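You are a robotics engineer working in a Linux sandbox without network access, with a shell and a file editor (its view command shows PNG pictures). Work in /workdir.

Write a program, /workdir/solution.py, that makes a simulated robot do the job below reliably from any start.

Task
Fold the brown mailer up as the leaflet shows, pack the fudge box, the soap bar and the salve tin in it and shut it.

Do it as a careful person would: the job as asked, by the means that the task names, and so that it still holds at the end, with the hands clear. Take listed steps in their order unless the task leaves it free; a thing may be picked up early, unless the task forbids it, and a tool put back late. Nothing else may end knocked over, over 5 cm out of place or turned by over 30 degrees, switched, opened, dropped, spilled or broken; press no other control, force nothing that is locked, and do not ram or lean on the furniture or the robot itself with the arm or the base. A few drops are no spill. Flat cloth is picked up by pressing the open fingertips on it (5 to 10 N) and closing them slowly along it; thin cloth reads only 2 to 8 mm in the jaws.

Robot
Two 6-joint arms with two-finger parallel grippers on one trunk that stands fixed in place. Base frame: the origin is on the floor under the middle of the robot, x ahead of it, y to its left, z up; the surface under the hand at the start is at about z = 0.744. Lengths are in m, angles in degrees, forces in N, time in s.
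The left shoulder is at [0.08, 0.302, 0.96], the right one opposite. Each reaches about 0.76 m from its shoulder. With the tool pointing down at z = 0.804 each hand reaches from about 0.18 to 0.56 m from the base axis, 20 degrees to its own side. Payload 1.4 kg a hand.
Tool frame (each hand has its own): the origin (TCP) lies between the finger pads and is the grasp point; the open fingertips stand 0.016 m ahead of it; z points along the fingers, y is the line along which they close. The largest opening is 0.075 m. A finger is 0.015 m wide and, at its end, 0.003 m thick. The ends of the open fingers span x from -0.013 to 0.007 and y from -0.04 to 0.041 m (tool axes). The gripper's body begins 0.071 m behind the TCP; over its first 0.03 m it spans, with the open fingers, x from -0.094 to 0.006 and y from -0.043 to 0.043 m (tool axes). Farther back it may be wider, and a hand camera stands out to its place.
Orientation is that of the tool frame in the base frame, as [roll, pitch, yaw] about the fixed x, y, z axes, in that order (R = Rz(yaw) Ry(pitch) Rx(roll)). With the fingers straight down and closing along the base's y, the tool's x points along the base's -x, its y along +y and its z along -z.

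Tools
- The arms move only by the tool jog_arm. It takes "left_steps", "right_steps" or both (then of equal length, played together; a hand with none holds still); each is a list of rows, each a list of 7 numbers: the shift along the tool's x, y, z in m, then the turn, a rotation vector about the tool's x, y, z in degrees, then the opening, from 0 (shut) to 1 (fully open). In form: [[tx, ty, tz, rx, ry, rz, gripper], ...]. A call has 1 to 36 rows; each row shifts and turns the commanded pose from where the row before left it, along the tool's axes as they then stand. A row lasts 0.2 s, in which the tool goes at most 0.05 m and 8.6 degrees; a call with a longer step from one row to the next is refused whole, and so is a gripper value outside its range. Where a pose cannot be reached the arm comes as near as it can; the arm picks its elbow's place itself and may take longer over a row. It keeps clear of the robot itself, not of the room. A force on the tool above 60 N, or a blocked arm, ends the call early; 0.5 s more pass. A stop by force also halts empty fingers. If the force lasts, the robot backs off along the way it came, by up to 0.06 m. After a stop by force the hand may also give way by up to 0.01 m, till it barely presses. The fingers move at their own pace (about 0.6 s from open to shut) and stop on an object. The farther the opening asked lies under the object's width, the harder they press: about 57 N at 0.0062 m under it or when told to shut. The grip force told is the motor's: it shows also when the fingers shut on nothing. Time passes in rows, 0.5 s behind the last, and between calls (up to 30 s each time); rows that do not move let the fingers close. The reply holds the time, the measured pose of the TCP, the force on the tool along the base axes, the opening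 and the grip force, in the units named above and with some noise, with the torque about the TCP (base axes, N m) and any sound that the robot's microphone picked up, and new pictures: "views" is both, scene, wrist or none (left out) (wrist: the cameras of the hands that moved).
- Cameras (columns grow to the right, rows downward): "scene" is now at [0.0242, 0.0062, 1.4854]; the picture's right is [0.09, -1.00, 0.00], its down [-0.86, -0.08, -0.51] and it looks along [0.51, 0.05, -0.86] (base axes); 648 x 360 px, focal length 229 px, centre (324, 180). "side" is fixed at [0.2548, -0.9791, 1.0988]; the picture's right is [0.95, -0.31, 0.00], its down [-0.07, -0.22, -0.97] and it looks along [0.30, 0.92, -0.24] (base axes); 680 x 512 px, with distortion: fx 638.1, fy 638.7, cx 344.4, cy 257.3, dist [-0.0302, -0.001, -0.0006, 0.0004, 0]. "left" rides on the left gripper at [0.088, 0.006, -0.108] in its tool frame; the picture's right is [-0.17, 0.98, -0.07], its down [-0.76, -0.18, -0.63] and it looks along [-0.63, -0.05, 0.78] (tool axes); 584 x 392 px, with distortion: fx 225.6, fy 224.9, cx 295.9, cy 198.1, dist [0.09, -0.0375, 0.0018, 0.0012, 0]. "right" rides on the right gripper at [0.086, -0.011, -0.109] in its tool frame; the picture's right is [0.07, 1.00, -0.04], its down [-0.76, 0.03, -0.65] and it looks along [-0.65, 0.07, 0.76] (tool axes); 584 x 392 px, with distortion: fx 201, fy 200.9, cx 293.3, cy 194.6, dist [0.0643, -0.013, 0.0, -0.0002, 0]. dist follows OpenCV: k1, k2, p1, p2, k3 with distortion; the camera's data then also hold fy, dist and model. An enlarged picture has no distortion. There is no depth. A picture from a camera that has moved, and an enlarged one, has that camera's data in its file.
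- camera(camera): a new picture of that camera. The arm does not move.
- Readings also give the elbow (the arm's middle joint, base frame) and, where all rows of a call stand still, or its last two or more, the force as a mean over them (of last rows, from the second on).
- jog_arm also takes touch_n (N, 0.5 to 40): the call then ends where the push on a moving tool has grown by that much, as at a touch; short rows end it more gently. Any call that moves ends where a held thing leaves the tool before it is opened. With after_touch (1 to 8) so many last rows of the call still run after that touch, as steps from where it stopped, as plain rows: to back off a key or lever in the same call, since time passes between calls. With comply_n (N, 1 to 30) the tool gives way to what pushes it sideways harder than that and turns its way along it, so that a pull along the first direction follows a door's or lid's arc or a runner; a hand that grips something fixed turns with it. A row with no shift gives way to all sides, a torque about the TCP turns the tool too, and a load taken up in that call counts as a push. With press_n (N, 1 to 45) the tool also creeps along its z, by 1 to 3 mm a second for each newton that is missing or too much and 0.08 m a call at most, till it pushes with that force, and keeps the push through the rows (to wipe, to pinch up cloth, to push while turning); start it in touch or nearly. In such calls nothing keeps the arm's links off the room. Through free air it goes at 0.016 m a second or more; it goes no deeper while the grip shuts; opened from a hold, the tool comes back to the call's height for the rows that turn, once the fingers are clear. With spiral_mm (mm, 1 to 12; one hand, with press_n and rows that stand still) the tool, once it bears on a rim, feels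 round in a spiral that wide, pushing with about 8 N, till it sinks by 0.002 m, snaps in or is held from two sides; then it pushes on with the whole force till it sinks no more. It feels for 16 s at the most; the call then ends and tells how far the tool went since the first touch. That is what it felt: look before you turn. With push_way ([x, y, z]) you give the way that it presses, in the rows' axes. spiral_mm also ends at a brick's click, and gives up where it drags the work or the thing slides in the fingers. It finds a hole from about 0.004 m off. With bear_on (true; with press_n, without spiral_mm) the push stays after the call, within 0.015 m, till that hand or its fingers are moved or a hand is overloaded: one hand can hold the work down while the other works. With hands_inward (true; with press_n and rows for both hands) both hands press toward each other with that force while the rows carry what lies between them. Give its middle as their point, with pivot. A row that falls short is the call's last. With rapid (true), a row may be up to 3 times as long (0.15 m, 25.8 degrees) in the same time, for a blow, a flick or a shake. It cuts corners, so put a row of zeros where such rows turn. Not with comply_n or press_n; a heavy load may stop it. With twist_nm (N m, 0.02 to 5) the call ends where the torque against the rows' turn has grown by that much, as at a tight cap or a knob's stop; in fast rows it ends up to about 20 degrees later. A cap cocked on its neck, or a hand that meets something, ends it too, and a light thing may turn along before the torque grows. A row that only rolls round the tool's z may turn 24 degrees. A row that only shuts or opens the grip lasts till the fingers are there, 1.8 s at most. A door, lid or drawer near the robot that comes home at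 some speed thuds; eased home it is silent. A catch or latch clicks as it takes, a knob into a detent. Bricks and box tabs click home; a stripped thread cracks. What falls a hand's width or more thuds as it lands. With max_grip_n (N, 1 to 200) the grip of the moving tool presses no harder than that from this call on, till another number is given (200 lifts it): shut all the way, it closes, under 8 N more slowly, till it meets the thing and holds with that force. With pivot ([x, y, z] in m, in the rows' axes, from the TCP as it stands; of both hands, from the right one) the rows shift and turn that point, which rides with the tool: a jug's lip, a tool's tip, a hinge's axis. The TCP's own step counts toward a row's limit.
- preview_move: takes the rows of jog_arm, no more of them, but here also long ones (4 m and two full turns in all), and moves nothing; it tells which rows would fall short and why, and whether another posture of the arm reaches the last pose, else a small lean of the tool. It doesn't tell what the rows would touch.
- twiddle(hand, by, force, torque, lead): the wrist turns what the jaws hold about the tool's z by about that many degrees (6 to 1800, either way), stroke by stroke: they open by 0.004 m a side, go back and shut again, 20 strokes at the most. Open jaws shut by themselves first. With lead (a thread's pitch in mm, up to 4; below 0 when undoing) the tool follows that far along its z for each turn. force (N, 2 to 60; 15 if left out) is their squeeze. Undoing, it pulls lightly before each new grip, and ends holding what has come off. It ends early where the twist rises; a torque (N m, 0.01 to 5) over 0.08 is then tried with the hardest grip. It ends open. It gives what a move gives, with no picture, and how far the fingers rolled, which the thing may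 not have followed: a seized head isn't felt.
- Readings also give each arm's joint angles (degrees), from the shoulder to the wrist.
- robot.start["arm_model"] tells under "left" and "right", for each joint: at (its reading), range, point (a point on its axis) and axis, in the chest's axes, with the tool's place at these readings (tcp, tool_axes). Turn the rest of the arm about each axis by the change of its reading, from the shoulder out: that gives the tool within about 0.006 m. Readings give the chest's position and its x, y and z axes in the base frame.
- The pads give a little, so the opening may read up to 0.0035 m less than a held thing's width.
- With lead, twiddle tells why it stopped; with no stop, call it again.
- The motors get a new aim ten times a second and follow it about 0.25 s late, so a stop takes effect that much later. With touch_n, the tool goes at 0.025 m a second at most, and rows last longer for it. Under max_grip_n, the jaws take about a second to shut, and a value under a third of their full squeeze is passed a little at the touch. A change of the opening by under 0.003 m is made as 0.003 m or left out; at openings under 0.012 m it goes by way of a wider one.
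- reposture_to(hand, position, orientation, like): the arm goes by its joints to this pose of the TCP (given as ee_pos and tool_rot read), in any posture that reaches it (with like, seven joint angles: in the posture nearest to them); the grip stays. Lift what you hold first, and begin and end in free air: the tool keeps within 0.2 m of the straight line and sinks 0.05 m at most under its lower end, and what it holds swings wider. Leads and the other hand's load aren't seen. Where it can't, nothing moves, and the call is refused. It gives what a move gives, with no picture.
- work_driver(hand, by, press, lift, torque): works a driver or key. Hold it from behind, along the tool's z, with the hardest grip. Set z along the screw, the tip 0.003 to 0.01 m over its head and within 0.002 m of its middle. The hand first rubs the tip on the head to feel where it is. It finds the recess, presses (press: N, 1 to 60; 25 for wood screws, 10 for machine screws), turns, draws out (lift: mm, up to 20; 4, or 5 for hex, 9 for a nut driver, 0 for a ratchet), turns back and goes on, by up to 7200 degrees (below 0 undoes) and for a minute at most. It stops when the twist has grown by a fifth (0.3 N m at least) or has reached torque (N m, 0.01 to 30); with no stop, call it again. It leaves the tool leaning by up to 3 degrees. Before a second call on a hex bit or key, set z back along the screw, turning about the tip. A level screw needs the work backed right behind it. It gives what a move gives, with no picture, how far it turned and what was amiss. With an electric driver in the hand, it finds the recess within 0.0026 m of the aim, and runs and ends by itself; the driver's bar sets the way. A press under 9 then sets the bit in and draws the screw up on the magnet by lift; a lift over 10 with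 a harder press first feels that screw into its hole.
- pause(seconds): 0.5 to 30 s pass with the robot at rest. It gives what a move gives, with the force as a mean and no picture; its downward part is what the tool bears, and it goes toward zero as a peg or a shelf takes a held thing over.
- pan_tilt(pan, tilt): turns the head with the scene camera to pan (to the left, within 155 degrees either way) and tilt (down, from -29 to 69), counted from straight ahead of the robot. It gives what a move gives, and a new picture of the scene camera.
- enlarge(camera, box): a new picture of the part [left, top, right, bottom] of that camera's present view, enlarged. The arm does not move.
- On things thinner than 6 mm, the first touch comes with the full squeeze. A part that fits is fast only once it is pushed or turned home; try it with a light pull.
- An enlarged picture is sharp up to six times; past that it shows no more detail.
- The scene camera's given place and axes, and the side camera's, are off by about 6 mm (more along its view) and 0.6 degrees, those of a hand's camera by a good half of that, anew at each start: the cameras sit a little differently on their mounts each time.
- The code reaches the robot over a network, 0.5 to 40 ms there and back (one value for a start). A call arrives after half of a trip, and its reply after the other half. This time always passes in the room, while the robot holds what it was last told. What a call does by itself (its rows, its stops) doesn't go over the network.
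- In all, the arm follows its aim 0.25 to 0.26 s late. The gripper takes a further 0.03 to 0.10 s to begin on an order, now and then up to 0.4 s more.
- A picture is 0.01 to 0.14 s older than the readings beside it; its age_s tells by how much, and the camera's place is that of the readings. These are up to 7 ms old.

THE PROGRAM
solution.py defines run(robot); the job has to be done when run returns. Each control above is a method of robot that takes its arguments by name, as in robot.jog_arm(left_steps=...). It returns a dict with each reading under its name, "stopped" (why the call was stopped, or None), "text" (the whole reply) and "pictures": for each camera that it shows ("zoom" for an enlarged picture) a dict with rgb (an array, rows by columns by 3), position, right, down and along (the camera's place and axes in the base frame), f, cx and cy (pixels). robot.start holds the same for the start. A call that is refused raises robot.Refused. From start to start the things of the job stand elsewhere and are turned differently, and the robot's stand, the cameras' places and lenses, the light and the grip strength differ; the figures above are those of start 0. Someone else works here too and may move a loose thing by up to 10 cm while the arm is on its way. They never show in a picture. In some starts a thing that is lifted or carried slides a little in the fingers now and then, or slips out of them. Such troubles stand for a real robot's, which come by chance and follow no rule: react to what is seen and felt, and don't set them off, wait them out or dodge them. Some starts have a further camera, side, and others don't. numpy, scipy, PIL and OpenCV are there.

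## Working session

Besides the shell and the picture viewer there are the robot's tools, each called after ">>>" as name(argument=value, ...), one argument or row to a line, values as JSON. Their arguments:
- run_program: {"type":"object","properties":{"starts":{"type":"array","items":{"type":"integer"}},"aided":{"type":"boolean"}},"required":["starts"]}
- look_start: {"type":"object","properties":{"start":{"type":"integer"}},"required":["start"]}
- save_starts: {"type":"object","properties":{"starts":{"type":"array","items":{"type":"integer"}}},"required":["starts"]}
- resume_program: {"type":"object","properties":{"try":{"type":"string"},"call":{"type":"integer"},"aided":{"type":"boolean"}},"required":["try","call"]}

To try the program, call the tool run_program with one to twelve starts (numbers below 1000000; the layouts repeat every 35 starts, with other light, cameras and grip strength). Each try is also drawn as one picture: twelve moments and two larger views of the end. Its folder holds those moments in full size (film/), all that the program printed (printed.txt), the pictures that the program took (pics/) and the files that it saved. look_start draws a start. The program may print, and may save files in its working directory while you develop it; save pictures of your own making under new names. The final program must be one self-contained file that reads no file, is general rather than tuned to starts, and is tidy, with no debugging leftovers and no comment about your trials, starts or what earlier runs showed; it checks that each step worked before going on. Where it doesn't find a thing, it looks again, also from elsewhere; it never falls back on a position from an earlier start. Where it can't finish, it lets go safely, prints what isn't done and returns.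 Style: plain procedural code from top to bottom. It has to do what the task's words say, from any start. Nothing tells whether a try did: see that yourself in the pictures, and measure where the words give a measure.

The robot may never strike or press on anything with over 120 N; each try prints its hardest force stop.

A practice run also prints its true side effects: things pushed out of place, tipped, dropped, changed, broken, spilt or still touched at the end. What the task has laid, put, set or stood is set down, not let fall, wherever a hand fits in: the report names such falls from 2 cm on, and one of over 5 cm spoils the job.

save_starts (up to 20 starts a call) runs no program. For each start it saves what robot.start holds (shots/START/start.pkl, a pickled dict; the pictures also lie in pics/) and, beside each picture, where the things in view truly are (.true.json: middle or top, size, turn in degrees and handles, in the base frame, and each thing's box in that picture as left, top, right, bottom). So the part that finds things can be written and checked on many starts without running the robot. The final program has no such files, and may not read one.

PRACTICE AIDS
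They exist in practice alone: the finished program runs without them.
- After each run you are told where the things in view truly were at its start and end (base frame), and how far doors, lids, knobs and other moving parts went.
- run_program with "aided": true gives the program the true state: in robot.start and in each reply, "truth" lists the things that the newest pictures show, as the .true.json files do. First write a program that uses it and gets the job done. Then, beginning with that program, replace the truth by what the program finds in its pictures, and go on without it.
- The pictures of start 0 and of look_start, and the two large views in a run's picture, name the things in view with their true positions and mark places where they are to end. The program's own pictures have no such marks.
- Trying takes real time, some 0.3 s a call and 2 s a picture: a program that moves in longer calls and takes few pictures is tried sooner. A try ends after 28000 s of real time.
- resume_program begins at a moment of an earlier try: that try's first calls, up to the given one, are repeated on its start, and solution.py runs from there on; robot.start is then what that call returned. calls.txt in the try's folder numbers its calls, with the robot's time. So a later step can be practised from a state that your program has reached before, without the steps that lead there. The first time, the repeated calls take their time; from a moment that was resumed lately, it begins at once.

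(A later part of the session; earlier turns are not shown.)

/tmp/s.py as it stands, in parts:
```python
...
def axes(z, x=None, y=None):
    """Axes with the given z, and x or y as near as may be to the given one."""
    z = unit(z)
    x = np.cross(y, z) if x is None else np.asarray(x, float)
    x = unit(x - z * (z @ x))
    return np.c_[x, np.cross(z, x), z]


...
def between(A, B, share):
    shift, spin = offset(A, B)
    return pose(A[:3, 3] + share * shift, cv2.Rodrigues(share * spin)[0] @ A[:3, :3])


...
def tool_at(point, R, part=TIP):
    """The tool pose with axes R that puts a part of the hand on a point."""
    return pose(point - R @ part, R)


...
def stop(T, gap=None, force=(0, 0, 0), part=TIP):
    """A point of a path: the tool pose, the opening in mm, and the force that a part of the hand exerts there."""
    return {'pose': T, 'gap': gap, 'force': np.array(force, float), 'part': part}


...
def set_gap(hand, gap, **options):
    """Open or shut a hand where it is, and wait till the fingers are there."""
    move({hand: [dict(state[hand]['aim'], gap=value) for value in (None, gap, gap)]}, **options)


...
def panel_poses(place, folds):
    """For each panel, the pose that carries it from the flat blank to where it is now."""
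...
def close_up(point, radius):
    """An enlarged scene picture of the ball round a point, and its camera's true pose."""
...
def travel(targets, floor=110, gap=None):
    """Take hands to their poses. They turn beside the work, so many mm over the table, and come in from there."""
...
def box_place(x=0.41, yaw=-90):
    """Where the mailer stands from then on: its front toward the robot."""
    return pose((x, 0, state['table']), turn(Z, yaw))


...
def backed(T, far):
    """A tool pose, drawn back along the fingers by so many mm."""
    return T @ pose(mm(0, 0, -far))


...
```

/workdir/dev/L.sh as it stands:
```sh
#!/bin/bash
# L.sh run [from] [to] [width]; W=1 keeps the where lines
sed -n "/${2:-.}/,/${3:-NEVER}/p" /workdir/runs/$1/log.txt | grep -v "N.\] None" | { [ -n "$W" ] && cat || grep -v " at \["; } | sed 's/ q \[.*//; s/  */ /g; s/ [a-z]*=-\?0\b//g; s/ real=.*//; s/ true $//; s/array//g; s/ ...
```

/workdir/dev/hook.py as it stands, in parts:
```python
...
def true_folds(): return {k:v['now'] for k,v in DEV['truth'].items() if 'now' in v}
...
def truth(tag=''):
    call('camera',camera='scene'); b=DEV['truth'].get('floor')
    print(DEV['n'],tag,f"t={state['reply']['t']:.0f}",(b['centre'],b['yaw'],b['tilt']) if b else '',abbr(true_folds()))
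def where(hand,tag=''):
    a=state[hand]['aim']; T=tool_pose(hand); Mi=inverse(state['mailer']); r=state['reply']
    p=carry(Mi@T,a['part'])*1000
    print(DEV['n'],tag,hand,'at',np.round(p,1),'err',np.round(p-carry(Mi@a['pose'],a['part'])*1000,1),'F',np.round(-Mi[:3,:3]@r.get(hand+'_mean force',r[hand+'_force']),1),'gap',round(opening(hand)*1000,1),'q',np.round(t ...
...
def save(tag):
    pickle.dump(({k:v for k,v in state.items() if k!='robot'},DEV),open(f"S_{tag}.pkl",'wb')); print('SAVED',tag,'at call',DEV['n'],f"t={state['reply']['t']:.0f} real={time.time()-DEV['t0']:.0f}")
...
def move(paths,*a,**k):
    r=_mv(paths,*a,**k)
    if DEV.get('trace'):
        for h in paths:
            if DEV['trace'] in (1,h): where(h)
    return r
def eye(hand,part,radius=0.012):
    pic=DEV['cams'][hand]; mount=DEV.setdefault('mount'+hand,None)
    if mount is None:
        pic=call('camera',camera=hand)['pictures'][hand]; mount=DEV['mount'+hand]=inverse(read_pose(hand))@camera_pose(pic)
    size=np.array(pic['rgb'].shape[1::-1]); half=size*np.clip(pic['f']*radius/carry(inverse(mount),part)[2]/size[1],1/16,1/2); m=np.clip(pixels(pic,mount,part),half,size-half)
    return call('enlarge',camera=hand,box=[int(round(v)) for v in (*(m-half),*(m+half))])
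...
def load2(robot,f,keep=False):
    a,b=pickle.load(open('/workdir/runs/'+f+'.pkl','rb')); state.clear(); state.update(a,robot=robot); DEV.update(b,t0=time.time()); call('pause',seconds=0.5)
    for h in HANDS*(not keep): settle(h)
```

```bash
cd /workdir && cat dev/sides.py; python3 dev/sides.py 117; python3 dev/sides.py 123
```

```text
import glob,re,sys
for d in sorted(sum([glob.glob('/workdir/runs/'+a+'*') for a in sys.argv[1:]],[])):
    L=open(d+'/log.txt').read().split('\n'); cur=None
    for i,l in enumerate(L):
        if l.startswith('FAILED box') and '-a' not in sys.argv: break
        if l.startswith('raise_side'):
            h='l' if ' low=' in l else 'r'; o=d[14:].replace('_start','_')+' '+h+' @'+l.split()[1]; last=None; e=''
            for m in L[i+1:]:
                if m.startswith(('release','FAILED','raise_side')): break
                if 'click' in m: o+=' CLICK'
                p=re.search(r' at \[(.*?)\]',m)
                if p: last=[round(float(v)) for v in p.group(1).split()]
                if m.startswith('     ') and h+'wt=' in m:
                    f=dict(x.split('=') for x in m.split()); o+=f" | {abs(last[0]) if last else ''},{last[1] if last else ''},{last[2] if last else ''} {f[h+'wt']}/{f[h+'iw']}"; e=f" bw{f.get('bw')} fw{f.get('fw')}"
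            print(o+e)
117_74 l @277 | 78,-7,22 30/132 | 97,-6,26 58/122 | 99,-9,22 65/115 CLICK | 97,-8,21 80/100 bw88 fw91
117_74 r @339 | 79,-6,21 32/131 | 98,-5,25 58/121 CLICK | 95,-4,24 80/100 bw88 fw91
117_75 l @386 | 80,-4,25 86/80 | 97,-3,30 67/113 CLICK | 100,-6,27 81/99 bw89 fw91
117_75 r @440 | 78,-3,25 24/135 | 96,-4,28 42/130 | 102,-7,28 60/120 | 102,-6,24 79/101 CLICK | 102,-7,23 81/100 bw89 fw91
117_76 l @308 | 76,-1,27 23/136 | 94,-2,31 42/130 | 99,-4,28 58/121 | 99,-5,24 65/115 | 99,-5,21 66/114 bw88 fw91
117_77 l @273 | 78,1,30 19/137 | 96,0,34 40/131 | 102,-3,31 58/122 | 102,-5,26 60/120 | 102,-8,24 59/120 bw91 fw91
117_78 l @400
117_78 l @405 | 182,-46,59 1/1 bwNone fwNone
117_78 l @419 | 83,-9,20 78/92 | 98,-9,25 69/111 | 101,-13,21 70/110 | 102,-11,22 69/111 | 103,-10,23 70/110 bw90 fw90
117_79 l @307 | 78,-6,22 32/132 | 97,-5,26 57/122 CLICK | 95,-6,23 81/100 bw89 fw91
117_79 r @361 | 77,-6,23 92/70 | 97,-6,27 68/112 CLICK | 99,-7,23 89/92 bw89 fw91
117_80 l @292 | 78,-4,25 26/134 | 95,-4,29 42/130 | 101,-8,27 59/121 | 101,-8,23 62/118 | 100,-8,22 66/114 bw88 fw91
117_81 l @268 | 78,-7,22 30/132 | 97,-5,26 57/122 CLICK | 99,-9,23 80/100 bw88 fw91
117_81 r @322 | 77,-6,24 94/68 | 97,-5,29 68/112 CLICK | 100,-8,26 88/93 bw88 fw91
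117_82 l @294 | 76,-6,24 24/135 | 94,-7,28 44/129 | 101,-10,26 59/121 | 101,-9,23 61/118 | 101,-8,22 62/118 bw89 fw91
117_83 l @252 | 79,-6,22 34/129 | 98,-6,26 54/125 | 101,-9,24 59/120 | 102,-8,24 60/120 | 102,-7,23 60/120 bw84 fw91
117_85 l @326 | 79,-7,22 33/131 | 96,-5,26 59/121 CLICK | 88,-3,22 80/100 bw87 fw91
117_85 r @380 | 77,-4,24 90/73 | 96,-4,28 68/112 CLICK | 90,1,26 87/93 bw88 fw91
117_86 l @302 | 78,-4,23 26/134 | 96,-4,27 47/128 | 103,-6,26 59/120 | 102,-6,24 65/115 CLICK | 103,-6,24 80/101 bw89 fw91
117_86 r @369 | 76,-5,23 92/70 | 96,-5,27 69/111 CLICK | 100,-7,25 83/98 bw89 fw91
123_76 l @309 | 77,17,25 26/134 | 94,-49,71 56/122 | 94,-51,66 70/106 | 96,-50,68 76/104 CLICK | 95,-52,63 92/89 bw89 fw91
123_76 r @361 | 103,14,27 16/83 | 116,-52,68 21/97 | 116,-53,63 22/100 | 118,-52,63 22/100 | 117,-54,60 22/100 | 116,-50,66 22/100 | 117,-54,59 22/101 | 109,-52,66 22/99 | 116,-54,60 23/98 | 121,-51,64 23/99 | 118,-55,60 22/99 bw89 fw90
123_77 l @266 | 105,14,28 8/90 | 116,-50,64 13/109 | 116,-52,60 13/109 | 117,-50,64 13/109 | 117,-52,60 13/109 | 116,-49,66 13/109 | 116,-53,59 13/109 | 110,-51,63 10/110 | 116,-53,60 10/110 | 120,-49,64 10/111 | 118,-53,58 10/111 bw89 fw90
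123_80 l @313 | 104,16,28 13/85 | 118,-51,69 17/95 | 118,-51,61 18/104 | 119,-50,63 18/104 | 118,-53,59 17/104 | 119,-48,66 17/104 | 119,-52,59 17/104 | 111,-49,66 17/103 | 118,-52,60 17/103 | 124,-48,65 16/103 | 119,-53,59 16/104 bw87 fw90
123_82 l @321
123_82 l @326 | ,, 3/25 bwNone fwNone
123_82 l @336
123_82 l @341 | ,, 3/25 bwNone fwNone
123_82 l @351 | 104,12,29 10/88 | 118,-52,65 14/108 | 118,-54,62 14/108 | 119,-54,62 14/108 | 119,-55,62 13/108 | 118,-51,66 13/108 | 118,-55,61 13/108 | 111,-53,65 13/108 | 118,-54,62 13/109 | 122,-51,65 12/109 | 119,-55,61 12/110 bw86 fw90
123_87 l @271 | 104,15,29 13/85 | 118,-51,66 17/103 | 119,-53,60 17/105 | 119,-51,63 17/105 | 119,-54,59 16/105 | 118,-50,65 16/105 | 119,-54,59 16/105 | 111,-52,64 16/104 | 119,-53,61 16/104 | 123,-50,65 16/104 | 120,-54,59 16/105 bw89 fw90
123_88 l @281 | 103,14,28 10/90 | 113,-46,66 15/106 | 112,-48,63 15/106 | 113,-47,65 15/107 | 114,-48,61 14/107 | 111,-44,67 14/107 | 113,-48,61 13/108 | 105,-47,65 11/108 | 113,-49,62 11/108 | 115,-44,66 12/108 | 113,-48,60 12/108 bw86 fw89
123_89 l @304 | 71,24,44 7/110 bw92 fw91
123_92 l @282 | 105,15,26 11/90 | 116,-48,72 14/99 | 116,-50,63 15/104 | 118,-48,65 15/105 | 117,-50,61 15/105 | 116,-46,68 15/105 | 117,-50,61 15/106 | 108,-47,67 15/105 | 118,-51,61 15/105 | 122,-46,66 14/105 | 118,-50,60 14/106 bw88 fw89
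123_93 l @277 | 77,19,24 90/72 CLICK bw87 fw91
123_93 r @316 | 77,18,24 86/78 CLICK bw88 fw91
123_94 l @265 | 105,14,28 11/90 | 119,-52,69 15/103 | 119,-54,63 16/107 | 121,-53,62 15/107 | 120,-54,62 15/107 | 117,-51,67 15/107 | 120,-54,62 15/107 | 111,-52,65 15/106 | 120,-54,63 15/107 | 122,-51,66 14/107 | 120,-54,62 14/108 bw89 fw90
123_95 l @329 | 105,17,29 7/92 | 116,-40,70 12/106 | 116,-42,63 12/110 | 117,-41,64 12/110 | 117,-42,61 11/110 | 114,-38,66 11/110 | 117,-42,61 11/111 | 108,-41,65 10/110 | 117,-44,61 10/110 | 119,-39,65 10/111 | 118,-43,60 10/111 bw88 fw88
```

```bash
cd /workdir && for s in 77 80 74 75; do echo "== $s"; W=1 dev/L.sh 117_start$s "SAVED ears" "FAILED\|SAVED box" 200 | head -9; done 2>&1 | cut -c1-200; ls runs/123_start77/pics | sed -n '/^25[0-9]/p;/^26/p;/^27[0-5]/p' | tr '\n' ' '
```

```text
== 77
SAVED ears at call 247 t=390
slide 253 t=397 moved -2,-8,0.8 fw=92 | err 2.0,-1.2,-0.1 true rfe=4 rwt=1
right_back_wall 259 t=406 moved 1,1,-0.0 bw=89 rwt=-3 | err 2.4,-0.8,-0.0 true lfe=93 rfe=4 rwt=1
264 61 63 left at [-194.5 -34.9 64.8] err [ 5.1 -3.9 0.3] F [ 4.4 -0.8 -4.6] gap 75.0
 lfe=93 lwt=3 lbe=89 liw=26
raise_side 273 t=426 moved 0,0,-0.0 low=80 lwt=10 liw=15 | err 1.7,-0.9,0.3 true lfe=93 liw=43 rfe=4
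275 left at [-77.9 0.6 29.8] err [1.4 3.6 7.3] F [-0.6 2.5 -3.2] gap 30.7
 lfe=90 l=-7 low=90 fw=92 lwt=19 lbe=90 liw=137 bw=90 rwt=1
279 left at [-95.6 -0.4 33.7] err [-2.3 2.6 9.2] F [ 5.2 3.1 -7.6] gap 20.1
== 80
SAVED ears at call 266 t=400
slide 272 t=406 moved -0,-1,0.0 fw=92 | err 1.0,-0.8,-0.0
right_back_wall 278 t=416 moved 0,0,0.0 bw=88 | err 1.5,-0.6,-0.0 true
283 61 65 left at [-191.5 -35.9 64.3] err [ 8.1 -4.9 -0.2] F [ 3.4 -1.9 -3.5] gap 75.1
 lfe=89 lwt=3 liw=26 lbe=89
raise_side 292 t=436 moved 1,0,0.0 low=76 lwt=14 liw=15 | err 1.2,-0.8,0.1 true low=82 lwt=10 liw=40
294 left at [-77.9 -4.2 24.9] err [ 1.4 -1.2 2.4] F [-1.7 0.1 -0.9] gap 29.4
 bw=88 lfe=90 fw=91 l=-1 low=90 lwt=26 liw=134 lbe=90
298 left at [-94.9 -4.5 28.6] err [-1.6 -1.5 4.1] F [ 2.6 2.6 -4.9] gap 20.8
== 74
SAVED ears at call 251 t=386
slide 257 t=393 moved 2,0,0.0 fw=91 rwt=-8 | err 0.9,1.1,0.2 true
right_back_wall 263 t=402 moved 0,0,0.0 bw=87 | err 1.6,1.2,0.1 true
268 61 62 left at [-195.2 -34.5 64.2] err [ 4.4 -3.5 -0.4] F [ 4.1 -1.6 -4.6] gap 74.9
 liw=24 lwt=4 lfe=91 lbe=87
raise_side 277 t=422 moved -0,0,0.0 low=80 lwt=34 liw=15 | err 0.3,1.0,0.4 true lwt=11 liw=39
279 left at [-77.8 -7.2 21.9] err [ 1.5 -4.2 -0.6] F [-2.1 2. 0.5] gap 30.2
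 fw=91 liw=132 lwt=30 lfe=90 low=90 lbe=90 bw=88
283 left at [-97.1 -5.6 25.5] err [-3.8 -2.6 1. ] F [ 3.7 2.9 -4. ] gap 15.1
== 75
SAVED ears at call 360 t=557
slide 366 t=564 moved 1,-1,-0.5 fw=90 | err -0.5,0.6,-0.4 true rfe=90
right_back_wall 372 t=574 moved 1,-1,-0.0 bw=88 | err 0.4,0.2,-0.4 true rfe=90
377 61 65 left at [-190.1 -37.9 61.7] err [ 9.5 -6.9 -2.8] F [ 2.3 -2.3 -0.3] gap 75.2
 lbe=88 lfe=90 lwt=10 liw=11
raise_side 386 t=594 moved -1,-0,-0.0 low=88 lwt=16 liw=16 | err -1.3,0.2,-0.2 true lbe=89 rfe=90
388 left at [-80. -3.6 24.9] err [-0.7 -0.6 2.4] F [-3. 1.3 -1.8] gap 29.6
 bw=89 l=-3 lbe=90 fw=91 lfe=90 low=89 lwt=86 liw=80
392 left at [-97.4 -3.3 29.7] err [-4.1 -0.3 5.2] F [ 4.1 2.9 -5.8] gap 15.2
253_side.json 253_side.png 254_scene.json 254_scene.png 257_scene.json 257_scene.png 258_zoom.json 258_zoom.png 259_scene.json 259_scene.png 264_scene.json 264_scene.png 265_zoom.json 265_zoom.png 266_scene.json 266_scene.png 272_scene.json 272_scene.png 273_zoom.json 273_zoom.png 274_scene.json 274_scene.png 
```

```bash
cd /workdir && grep -n "" runs/123_start77/calls.txt | sed -n '255,280p' | cut -c1-100; ls runs/123_start*/pics | grep -c side; for s in 77 80 87 88 92 94 95; do ls runs/123_start$s/pics | grep -c side; done; ls runs/123_start77/pics | tail -400 | head -60 | tr '\n' ' '
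```

```text
255:255 395.3 s jog_arm
256:256 397.6 s jog_arm
257:257 400.5 s jog_arm
258:258 402.1 s jog_arm
259:259 402.1 s camera
260:260 402.1 s camera
261:261 403.2 s jog_arm
262:262 404.8 s jog_arm
263:263 406.1 s jog_arm
264:264 409.8 s jog_arm
265:265 409.9 s camera
266:266 409.9 s enlarge
267:267 410.5 s camera
268:268 417.1 s jog_arm
269:269 417.1 s enlarge
270:270 417.1 s camera
271:271 417.1 s camera
272:272 418.4 s jog_arm
273:273 421.0 s jog_arm
274:274 421.0 s enlarge
275:275 421.0 s camera
276:276 421.0 s camera
277:277 423.4 s jog_arm
278:278 423.4 s enlarge
279:279 423.4 s camera
280:280 423.4 s camera
708
62
56
52
64
78
74
76
040_right.json 040_right.png 042_right.json 042_right.png 045_scene.json 045_scene.png 046_zoom.json 046_zoom.png 047_scene.json 047_scene.png 050_scene.json 050_scene.png 051_zoom.json 051_zoom.png 053_scene.json 053_scene.png 054_zoom.json 054_zoom.png 056_scene.json 056_scene.png 057_zoom.json 057_zoom.png 058_left.json 058_left.png 069_scene.json 069_scene.png 070_zoom.json 070_zoom.png 071_left.json 071_left.png 082_scene.json 082_scene.png 083_zoom.json 083_zoom.png 085_scene.json 085_scene.png 086_zoom.json 086_zoom.png 094_scene.json 094_scene.png 095_zoom.json 095_zoom.png 101_scene.json 101_scene.png 102_zoom.json 102_zoom.png 103_scene.json 103_scene.png 116_side.json 116_side.png 117_scene.json 117_scene.png 133_side.json 133_side.png 134_scene.json 134_scene.png 138_scene.json 138_scene.png 139_zoom.json 139_zoom.png 
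```

```bash
cd /workdir && ls runs/123_start77/pics | grep png | sed -n '/^2[6-9]/p' | tr '\n' ' '; cat dev/mont.py
```

```text
264_scene.png 265_zoom.png 266_scene.png 272_scene.png 273_zoom.png 274_scene.png 278_scene.png 279_zoom.png 280_scene.png 286_side.png 287_scene.png 292_scene.png 293_zoom.png 294_scene.png 296_zoom.png 297_side.png 298_scene.png import sys
from PIL import Image, ImageDraw
def mont(files,out,cols=2,scale=1.0):
    ims=[Image.open(f).convert('RGB') for f in files]
    ims=[m.resize((int(m.width*scale),int(m.height*scale)),Image.LANCZOS) for m in ims]
    w=max(m.width for m in ims);h=max(m.height for m in ims)
    rows=(len(ims)+cols-1)//cols
    W=Image.new('RGB',(w*cols,h*rows))
    for i,m in enumerate(ims):
        d=ImageDraw.Draw(m); n=files[i].split('/')[-1].rsplit('.',1)[0]; d.rectangle([0,0,6*len(n)+4,11],fill=(0,0,0)); d.text((2,0),n,fill=(255,255,0))
        W.paste(m,((i%cols)*w,(i//cols)*h))
    W.save(out)
if __name__=='__main__':
    mont(sys.argv[4:],sys.argv[1],int(sys.argv[2]),float(sys.argv[3]))
```

```bash
cd /workdir && ls runs/123_start77/pics | grep png | sed -n '/^29[6-9]/p;/^30/p' | tr '\n' ' '; R=runs/123_start77/pics; python3 dev/mont.py pics/m.png 2 0.9 $R/293_zoom.png $R/296_zoom.png $R/297_side.png $(ls $R/30*_zoom.png | head -1)
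```

```text
296_zoom.png 297_side.png 298_scene.png 301_zoom.png 302_side.png 303_scene.png 305_zoom.png 306_side.png 307_scene.png 309_zoom.png 
```

View /workdir/pics/m.png

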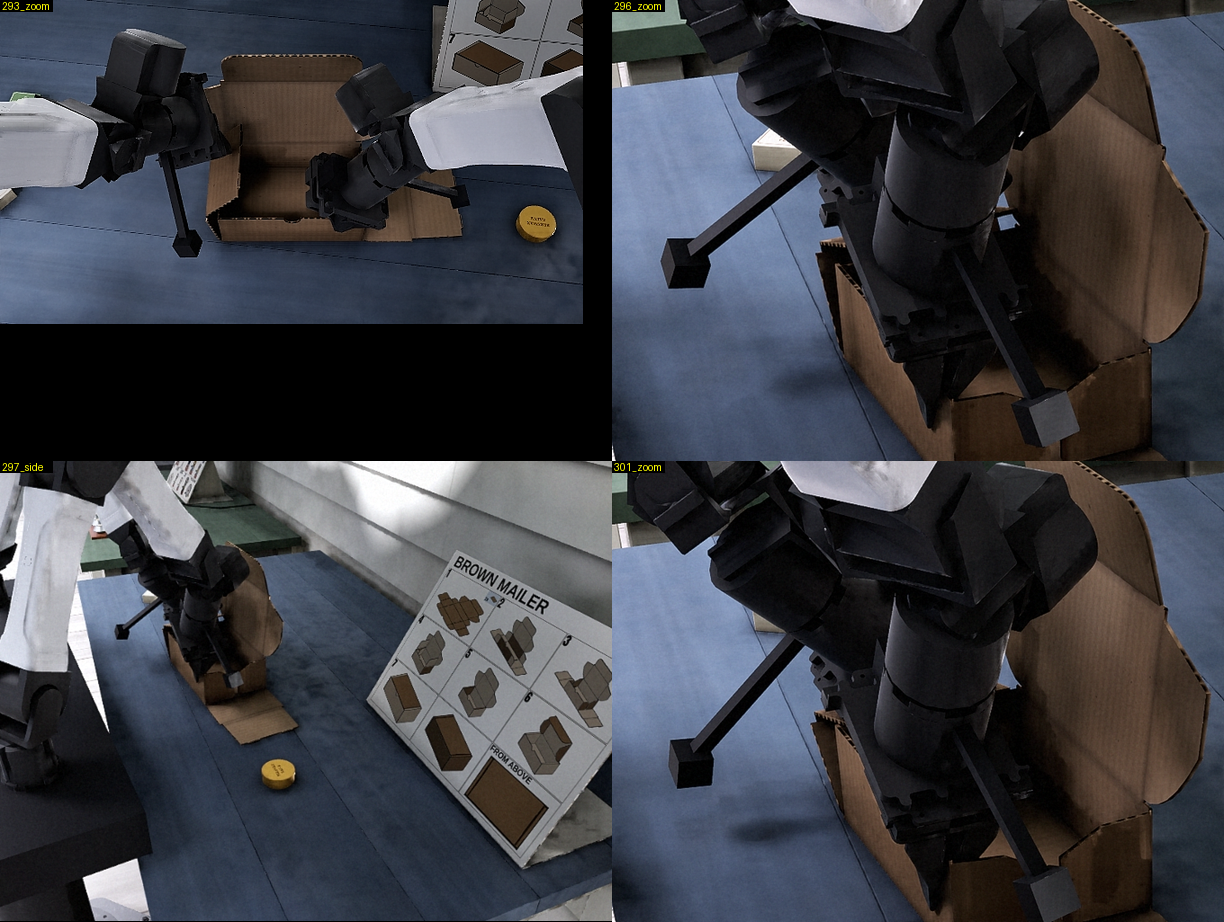

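```bash
cd /workdir && echo == 90; dev/L.sh 123_start90 "SAVED laid" "FAILED" 220 | head -30; echo == 89; W=1 dev/L.sh 123_start89 "SAVED cal" "SAVED clear" 200 | head -24; W=1 dev/L.sh 123_start89 "SAVED ears" "FAILED" 220; echo == 82; dev/L.sh 123_start82 "SAVED clear" "SAVED laid" 220; echo == 93;  W=1 dev/L.sh 123_start93 "SAVED box" "SAVED packed" 220
```

```text
== 90
109 blank [382. -22.] -15.5 | SAVED laid at call 111 t=174
 fw=17
 fw=159 rfe=-74 lfe=-74
front_wall 140 t=222 moved 0,0,-0.0 fw=94 lfe=-40 rfe=-42 | err 0.0,-0.1,0.0
SAVED front at call 142 t=224
back_wall 153 t=245 moved 0,0,-0.0 t=18 | err -0.1,-0.4,0.0
 fw=94 rfe=-41 lfe=-41 bw=157 rbe=-63 lbe=-63 l=-16 t=16
back_wall 174 t=281 moved 1,-2,0.2 bw=93 l=-2 lbe=-36 rbe=12 | err 0.6,-1.3,0.3 true lbe=-33
SAVED back at call 176 t=283
shift_mailer 187 t=298 moved -23,-22,29.5 bw=89 lfe=-42 lbe=-33 rfe=-42 rbe=-31 | err -0.6,0.2,-0.1
slide 198 t=309 moved 41,-37,78.8 fw=92 bw=92 | err -0.6,-1.2,0.6
slide 208 t=318 moved 43,-38,-101.2 fw=94 l=12 lbe=-43 lw=20 rfe=-34 rbe=-39 rwt=-68 riw=-20 | err -0.9,-1.6,-179.2 true fw=91 bw=100 l=-3 lbe=-33 rfe=-41 rbe=-33
210 NOTE ["right hand out of reach, approached as far as the arm can: row 22 (row 22: the arm would meet the robot's body; short by 0.01 m and 3.0 degrees)"] None
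212 NOTE ["right hand out of reach, approached as far as the arm can: row 1 (row 1: the arm would meet the robot's body; short by 0.022 m and 8.0 degrees)"] None
FAILED ears 213 t=329 Refused('row 1 steps farther than a row can; nothing moved') ['ears:68', 'set_ears:57', 'fold_ear:260', 'work:56', 'move:52', 'move:260', 'call:9', 'call:196', 'call:68']
== 89
SAVED cal at call 37 t=73
40 t=73 see fudge box ('fudge box', ([492., 235.]), 44, ([87., 41.]), 0.7)
43 t=74 see soap bar ('soap bar', ([421., 369.]), 20, ([66., 43.]), 1.6)
46 t=75 see salve tin ('salve tin', ([ 347., -377.]), 140, ([50., 50.]), 0.8)
47 t=78 see soap bar ('soap bar', ([422., 371.]), -161, ([67., 43.]), 0.4)
50 t=83 pick soap bar ('left', 43.5)
53 t=88 set True [400. 433.]
57 t=89 see soap bar ('soap bar', ([404., 435.]), 19, ([62., 40.]), 5.0)
58 t=93 see fudge box ('fudge box', ([494., 238.]), 44, ([87., 40.]), 1.3)
61 NOTE ['heard: crack'] None
62 t=101 pick fudge box None
65 t=102 see fudge box ('fudge box', ([494., 240.]), 44, ([79., 37.]), 4.4)
66 t=106 see fudge box ('fudge box', ([496., 242.]), 44, ([78., 36.]), 5.1)
69 t=111 pick fudge box ('left', 32.5)
72 t=116 set True [551. 417.]
76 t=118 see fudge box ('fudge box', ([550., 419.]), 44, ([77., 36.]), 4.7)
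SAVED clear at call 77 t=120
SAVED ears at call 278 t=423
slide 284 t=430 moved 2,0,-0.0 fw=92 | err 0.9,0.3,0.1 true
right_back_wall 290 t=439 moved 0,-1,-0.3 bw=88 lw=4 | err 0.9,-0.3,-0.1 true
295 61 66 left at [-190.9 -36.3 65.4] err [ 8.7 -5.3 0.9] F [ 3.4 -2. -3.1] gap 75.1
 lwt=4 liw=26 lbe=89 lfe=92
raise_side 304 t=459 moved 0,0,-0.0 low=77 lwt=33 liw=24 | err 0.7,-0.5,0.1 true low=81 lwt=10 liw=42
306 left at [-71. 24.5 43.8] err [ 8.3 4.5 21.3] F [ 2. 6.6 -11.8] gap 63.2
 lwt=7 low=78 liw=110 lbe=119 lfe=92 fw=91 bw=92 l=-4
311 NOTE ['stopped in row 3 (left hand): the force on the tool passed its limit at 68 N (the readings are from after the stop); the commanded pose is now the measured one'] stopped in row 3 (left hand): the force on the 
FAILED box 313 t=470 RuntimeError('an arm was stopped on its way') ['sides:147', 'latch_side:132', 'work:56', 'move:52', 'move:268']
== 82
SAVED clear at call 57 t=100
59 blank [461. -51.] -107.3 | 59 t=100 push ('right', ([329., -30.]), -78.9)
69 blank [442. -41.] -102.1 | 69 t=119 push ('right', ([412., -4.]), -64.1)
72 NOTE ['stopped in row 4 (right hand): the force on the tool passed its limit at 60 N (the readings are from after the stop); the commanded pose is now the measured one'] stopped in row 4 (right hand): the force on the
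FAILED laid 73 t=127 RuntimeError('an arm was stopped on its way') ['lay_square:284', 'push_blank:253', 'move:52', 'move:268']
Trouble in laying it square: an arm was stopped on its way
82 blank [445. -26.] -92.4 | 82 t=137 push ('right', ([384., 52.]), -59.5)
88 blank [445. -26.] -92.4 | 88 t=149 push ('left', ([389., -58.]), -59.3)
97 blank [376. -65.] -63.3 | 97 t=164 push ('right', ([374., -37.]), -38.7)
103 blank [376. -65.] -63.3 | 103 t=174 push ('right', ([356., 17.]), -45.1)
109 blank [376. -65.] -63.3 | 109 t=182 push ('right', ([361., 16.]), -55.4)
117 blank [359. 9.] -57.0 | 117 t=194 push ('left', ([360., 21.]), -38.5)
125 blank [341. 15.] -42.7 | 125 t=206 push ('right', ([387., 32.]), -24.8)
133 blank [378. 37.] -27.0 | 133 t=217 push ('left', ([385., -17.]), -17.4)
140 blank [384. -21.] -17.9 | 140 t=225 push ('left', ([383., -18.]), -13.8)
146 blank [383. -20.] -15.5 | SAVED laid at call 148 t=235
== 93
SAVED box at call 336 t=495
look_inside 338 t=495 moved 0,-1,0.0 | err -0.2,-1.0,0.3
343 t=498 see fudge box ('fudge box', ([520., 416.]), 0, ([88., 41.]), 1.5)
344 t=501 see fudge box ('fudge box', ([522., 420.]), -180, ([86., 40.]), 4.1)
347 t=506 pick fudge box ('left', 38.2)
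put_in 350 t=508 moved -1,0,0.0 | err -1.1,-1.0,0.4 true t=22
352 left at [-53.2 3.5 43.4] err [-0.2 -2.1 -1.2] F [-0.5 -0.1 -0.4] gap 38.2
 fw=90 lfe=90 low=90 bw=89 lwt=91 rwt=89 lbe=90 liw=88 l=-1
357 t=516 set True [406. 54.]
357 left at [-57.3 6.5 25.1] err [-1.4 -0.5 -1.5] F [ 0.9 -0.4 1.3] gap 43.4
look_inside 361 t=519 moved 3,2,0.0 | err -1.1,-0.8,0.7 true t=22
 goods [('fudge', [-190, -24, 11], 110, 0), ('soap', [-432, -13, 10], 19, 0), ('salve', [317, -70, 9], 81, 0)]
 seen {}
368 t=521 see fudge box ('fudge box', ([389., 187.]), 20, ([86., 40.]), 1.3)
369 t=525 see fudge box ('fudge box', ([390., 189.]), -160, ([87., 41.]), 2.3)
372 t=530 pick fudge box ('left', 38.0)
put_in 375 t=531 moved 0,0,-0.2 | err -1.2,-0.7,0.4 true t=22
377 left at [-55.1 4.9 41.4] err [-2.1 -0.7 -3.1] F [-1.2 0.2 -0.5] gap 38.0
 fw=90 lfe=90 low=90 bw=89 lwt=91 rwt=89 lbe=90 liw=88 l=-1
382 t=538 set True [407. 50.]
382 left at [-55.1 5.6 25.1] err [-0.5 -0.4 -1.4] F [-0.8 -0.5 0.5] gap 43.2
look_inside 386 t=542 moved 0,2,0.0 | err -1.0,-0.0,0.4 true t=22
 goods [('fudge', [-279, -20, 93], 124, 0), ('soap', [-432, -14, 10], 19, 0), ('salve', [317, -71, 9], 81, 0)]
 seen {}
393 t=544 see fudge box ('fudge box', ([393., 277.]), 33, ([86., 40.]), 1.5)
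394 t=548 see fudge box ('fudge box', ([394., 279.]), 33, ([87., 41.]), 3.2)
397 t=553 pick fudge box ('left', 38.0)
put_in 400 t=554 moved 0,0,0.0 | err -1.0,-0.2,0.4 true t=22
402 left at [-53.2 5. 42.8] err [-0.2 -0.5 -1.7] F [-1. -0.2 -0.4] gap 38.0
 fw=90 lfe=90 low=90 bw=89 lwt=91 rwt=89 lbe=90 liw=88 l=-1
407 t=561 set True [408. 51.]
407 left at [-56.4 4.6 24.2] err [-0.5 -1.4 -2.3] F [ 0.8 -0.1 1.4] gap 43.2
look_inside 411 t=564 moved 0,0,0.0 | err -0.6,-0.2,0.4 true t=22
 goods [('fudge', [-280, -19, 92], 125, 4), ('soap', [-433, -14, 10], 19, 0), ('salve', [317, -71, 9], 81, 0)]
 seen {}
416 NOTE ['heard: thud'] None
418 t=566 see fudge box ('fudge box', ([393., 283.]), 34, ([86., 40.]), 1.4)
419 t=570 see fudge box ('fudge box', ([394., 286.]), 34, ([87., 40.]), 3.1)
422 t=576 pick fudge box ('left', 38.2)
put_in 425 t=577 moved 0,0,0.0 | err -0.6,-0.2,0.4 true t=22
427 left at [-37.6 25.9 74. ] err [15.4 20.3 29.5] F [-2.4 0.8 -9.2] gap 37.6
 fw=90 lfe=90 low=90 bw=90 lwt=91 rwt=89 lbe=90 liw=88 l=-1
432 t=584 set True [394. 62.]
432 left at [-38.9 32.9 72.9] err [27.9 41.5 46.4] F [-3.1 -1.3 -9.4] gap 42.6
look_inside 438 t=588 moved 83,38,8.0 | err -1.1,0.1,0.7 true t=22
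 goods [('fudge', [-122, 13, 11], 89, 0), ('soap', [-518, 18, 10], 11, 0), ('salve', [216, -140, 9], 73, 0)]
 seen {}
slide 448 t=600 moved 4,1,-1.2 fw=91 | err -1.3,-0.8,-0.1
release 455 t=606 moved 0,0,0.8 | err -0.8,0.1,0.5 true
464 t=609 see fudge box ('fudge box', ([434., 110.]), -1, ([100., 47.]), 8.0)
465 t=614 see fudge box ('fudge box', ([429., 115.]), -1, ([88., 41.]), 0.8)
468 t=619 pick fudge box ('left', 37.8)
put_in 473 t=620 moved 60,-15,-5.8 | err -0.5,-0.2,0.6 true t=22
475 left at [-53.9 5.8 43.1] err [-0.9 0.2 -1.4] F [-1.7 -0.9 0.4] gap 37.8
 fw=91 lfe=90 low=90 bw=90 lwt=91 rwt=89 lbe=90 liw=88 l=-1
480 t=628 set True [395. -11.]
480 left at [-55.7 4.4 24.4] err [-0.3 -1.1 -2.1] F [ 0.1 -0.4 2.7] gap 43.2
look_inside 484 t=632 moved -0,1,0.0 | err -0.8,-0.5,0.5 true t=22
 goods [('fudge', [-339, -55, 94], 132, 0), ('soap', [-492, -52, 10], 26, 0), ('salve', [259, -25, 9], 88, 0)]
 seen {}
slide 494 t=643 moved 2,0,-0.8 fw=91 | err -0.3,-0.2,-0.0 true
release 501 t=649 moved -2,2,0.8 | err -0.3,0.0,0.9 true
505 t=652 see fudge box ('fudge box', ([378., 275.]), 34, ([86., 40.]), 1.4)
506 t=656 see fudge box ('fudge box', ([380., 277.]), 34, ([87., 41.]), 3.2)
509 t=661 pick fudge box ('left', 38.0)
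put_in 512 t=662 moved 0,0,0.0 | err -0.7,0.3,1.0
514 left at [-53.5 5.1 43.2] err [-0.5 -0.5 -1.2] F [-1.2 -0.2 -0.1] gap 38.0
 fw=91 lfe=90 low=90 bw=90 lwt=91 rwt=89 lbe=90 liw=89 l=-2
519 t=669 set True [406. 53.]
519 left at [-55.8 4.3 25.5] err [-0.1 -1.7 -1. ] F [ 2.3 1.4 -0.4] gap 43.2
look_inside 523 t=672 moved 0,0,0.0 | err -0.3,0.2,1.0
 goods [('fudge', [-53, 1, 14], 93, 0), ('soap', [-431, -16, 10], 20, 0), ('salve', [319, -65, 9], 82, 0)]
 seen {'fudge': [[-73, -33], [-36, 44]]}
530 t=675 see soap bar ('soap bar', ([400., 427.]), 109, ([72., 46.]), 2.8)
531 t=678 see soap bar None
531 t=678 pick soap bar None
look_inside 533 t=678 moved 0,0,0.0 | err -0.3,0.3,1.1
 goods [('fudge', [-53, 1, 13], 93, 0), ('soap', [-431, -17, 9], 20, 0), ('salve', [319, -64, 8], 82, 0)]
 seen {'fudge': [[-73, -33], [-37, 44]]}
540 t=681 see soap bar ('soap bar', ([400., 427.]), 109, ([72., 46.]), 3.3)
541 t=684 see soap bar ('soap bar', ([403., 430.]), 109, ([72., 46.]), 12.8)
544 t=689 pick soap bar ('left', 48.4)
put_in 547 t=691 moved -0,0,-0.2 | err -0.8,0.2,0.8
549 left at [46.5 3.2 43. ] err [-2. -2.3 -2.9] F [ 1.9 1.4 -0.2] gap 48.4
 fw=91 lfe=90 low=90 bw=90 lwt=91 rwt=89 lbe=90 liw=89 l=-2
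554 t=698 set True [407. -50.]
554 left at [52.5 6.8 27.5] err [-0.4 -0.4 -0.4] F [1.5 0.5 0.5] gap 53.4
look_inside 558 t=702 moved 0,0,0.0 | err -0.8,0.2,0.8
 goods [('fudge', [-53, 1, 14], 93, 0), ('soap', [52, 6, 13], -90, 0), ('salve', [319, -65, 9], 82, 0)]
 seen {'soap ': [[28, 75], [-32, 40]], 'fudge': [[-72, -32], [-37, 44]]}
565 t=704 see salve tin ('salve tin', ([ 341., -317.]), 42, ([50., 50.]), 0.5)
566 t=708 see salve tin ('salve tin', ([ 341., -321.]), 98, ([48., 48.]), 0.5)
569 t=713 pick salve tin ('right', 48.4)
put_in 572 t=715 moved 0,-1,0.0 | err 0.3,-0.3,0.3
574 right at [-0.1 3.3 36.9] err [ 1.9 -2.3 -2.5] F [ 0.3 -0.5 -0.6] gap 48.4
 fw=91 rfe=90 row=90 bw=90 lwt=91 rwt=89 rbe=90 l=-2 riw=90
579 t=723 set True [407. 3.]
579 right at [-3.5 6.9 21. ] err [-0.2 -0.3 -0.4] F [-1.4 0.2 1.8] gap 53.4
look_inside 583 t=726 moved -2,-0,-0.2 | err -0.1,-0.6,0.1
 goods [('fudge', [-55, 2, 13], 91, 0), ('soap', [57, 6, 12], -89, 0), ('salve', [-1, 4, 11], 19, 0)]
 seen {'soap ': [[31, 79], [-30, 42]], 'salve': [[-25, 21], [-21, 26]], 'fudge': [[-75, -35], [-36, 45]]}
SAVED packed at call 588 t=728
```

```bash
cd /workdir && sed -n '245,256p' src/d_lay.py; ls runs/123_start90/pics | grep png | sed -n '/^1[7-9]/p;/^2/p' | tr '\n' ' '; python3 -c "
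from PIL import Image
m=Image.open('runs/123_start90/film.png'); print(m.size); m.thumbnail((1400,1400)); m.save('pics/m.png')"
```

```text
def push_blank(hand, poses):
    """Shut fingertips land on the table beside the blank and slide along their poses, unless they stick."""
    ways = unit(np.gradient([carry(T, TIP) for T in poses], axis=0))
    path = [stop(raised(T, -1), force=1.1 * ahead - 1.2 * Z) for T, ahead in zip(poses, ways)]
    travel({hand: raised(poses[0], 55)}, floor=55, gap=0)
    move({hand: [stop(raised(poses[0], up)) for up in (14, 6, 1, -3, -5)] + path[1:3]}, speed=0.1)
    for i in range(3, len(path), 2):
        if np.linalg.norm(lag(hand)) < 0.018:
            move({hand: path[i:i + 2]}, speed=0.1)
    back = pose(-0.005 * ways[-1]) @ tool_pose(hand)
    move({hand: [stop(back, force=-Z), stop(raised(back, 5)), stop(raised(back, 70))]}, speed=0.15)
    stand_by(hand)
176_scene.png 177_zoom.png 178_scene.png 193_side.png 194_scene.png 198_scene.png 199_zoom.png 200_scene.png 210_scene.png 211_zoom.png 212_scene.png 213_zoom.png 214_scene.png 219_scene.png 220_zoom.png 221_scene.png 222_zoom.png 223_scene.png 224_zoom.png 225_scene.png 227_scene.png 228_zoom.png 229_scene.png 230_zoom.png 231_scene.png 232_zoom.png 233_scene.png 234_zoom.png 235_scene.png 252_scene.png 253_zoom.png 254_scene.png 267_scene.png 268_zoom.png 269_scene.png (1280, 1000)
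```

View /workdir/pics/m.png

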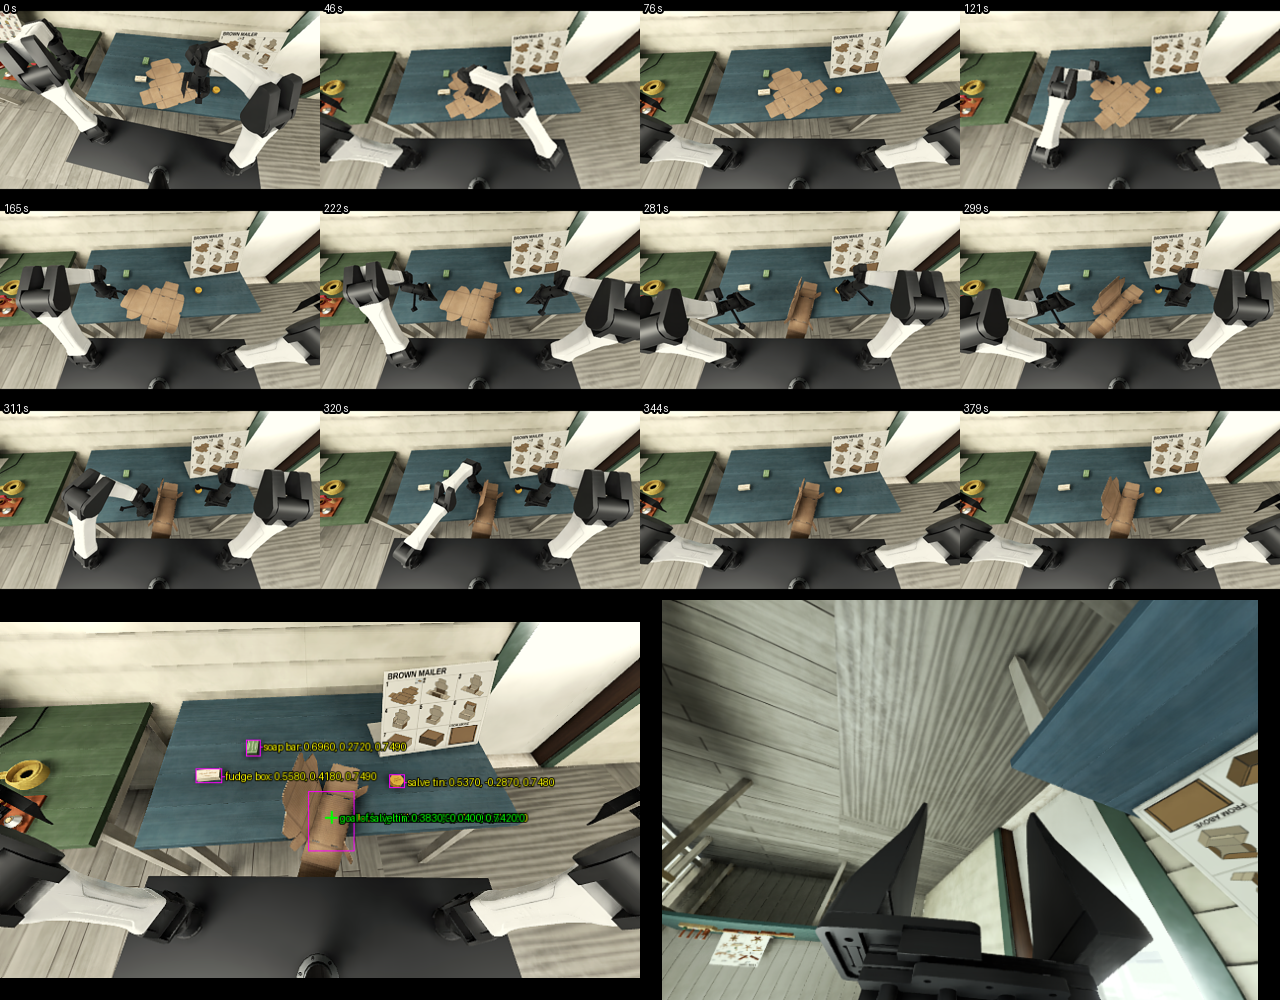

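```bash
cd /workdir
cat > solution.py <<'E'
exec(open('/workdir/dev/hook.py').read())
def run(robot):
    load2(robot,'123_start90/S_back'); hand='right'; goal=box_place(yaw=-70)
    grip = panel_poses(np.eye(4), state['folds'])['front wall'] @ tool_at(mm(25, -103, 1.5), axes(Y, x=-X))
    travel({hand: backed(state['mailer'] @ grip, 50)}, floor=90, gap=30); truth()
    move({hand: [stop(state['mailer'] @ grip)]}, speed=0.1)
    set_gap(hand, 0, max_grip_n=15); where(hand); truth()
    for u in np.linspace(0.2, 1, 5):
        move({hand: [stop(between(state['mailer'], goal, u) @ grip)]}, speed=0.1, spin=30); where(hand); truth(); print({k:v for k,v in true_folds().items() if 'left' in k and 'wall' in k})
        close_up(on(-100,0,0),0.2)
    set_gap(hand, 30, max_grip_n=200); truth()
E
cat dev/q2.py | head -30
```

```text
# offline planner check on all layouts
import pickle,json,sys
from multiprocessing import Pool
exec(open('/workdir/dev/dry.py').read())
a,_=pickle.load(open('runs/117_start75/S_clear.pkl','rb'))
def one(n):
    state.update(a); t=json.load(open(glob.glob(f'shots/{n}/pics/*scene.true.json')[0])); t=t if isinstance(t,list) else t['things']
    b=[x for x in t if x['name']=='brown mailer'][0]; state['mailer']=pose((*b['centre'][:2],state['table']),turn(Z,b['yaw'])); state['room']=state['room']*0+1
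    for k in range(20):
        if astray(wall_place())<1 or plan_push(wall_place(),[]) is None: break
        state['mailer']=state['expected']
    return f'{n}:{k}'+('' if astray(wall_place())<1.5 else f'!{astray(wall_place()):.1f}')
print(*Pool(4).map(one,range(35)))
```

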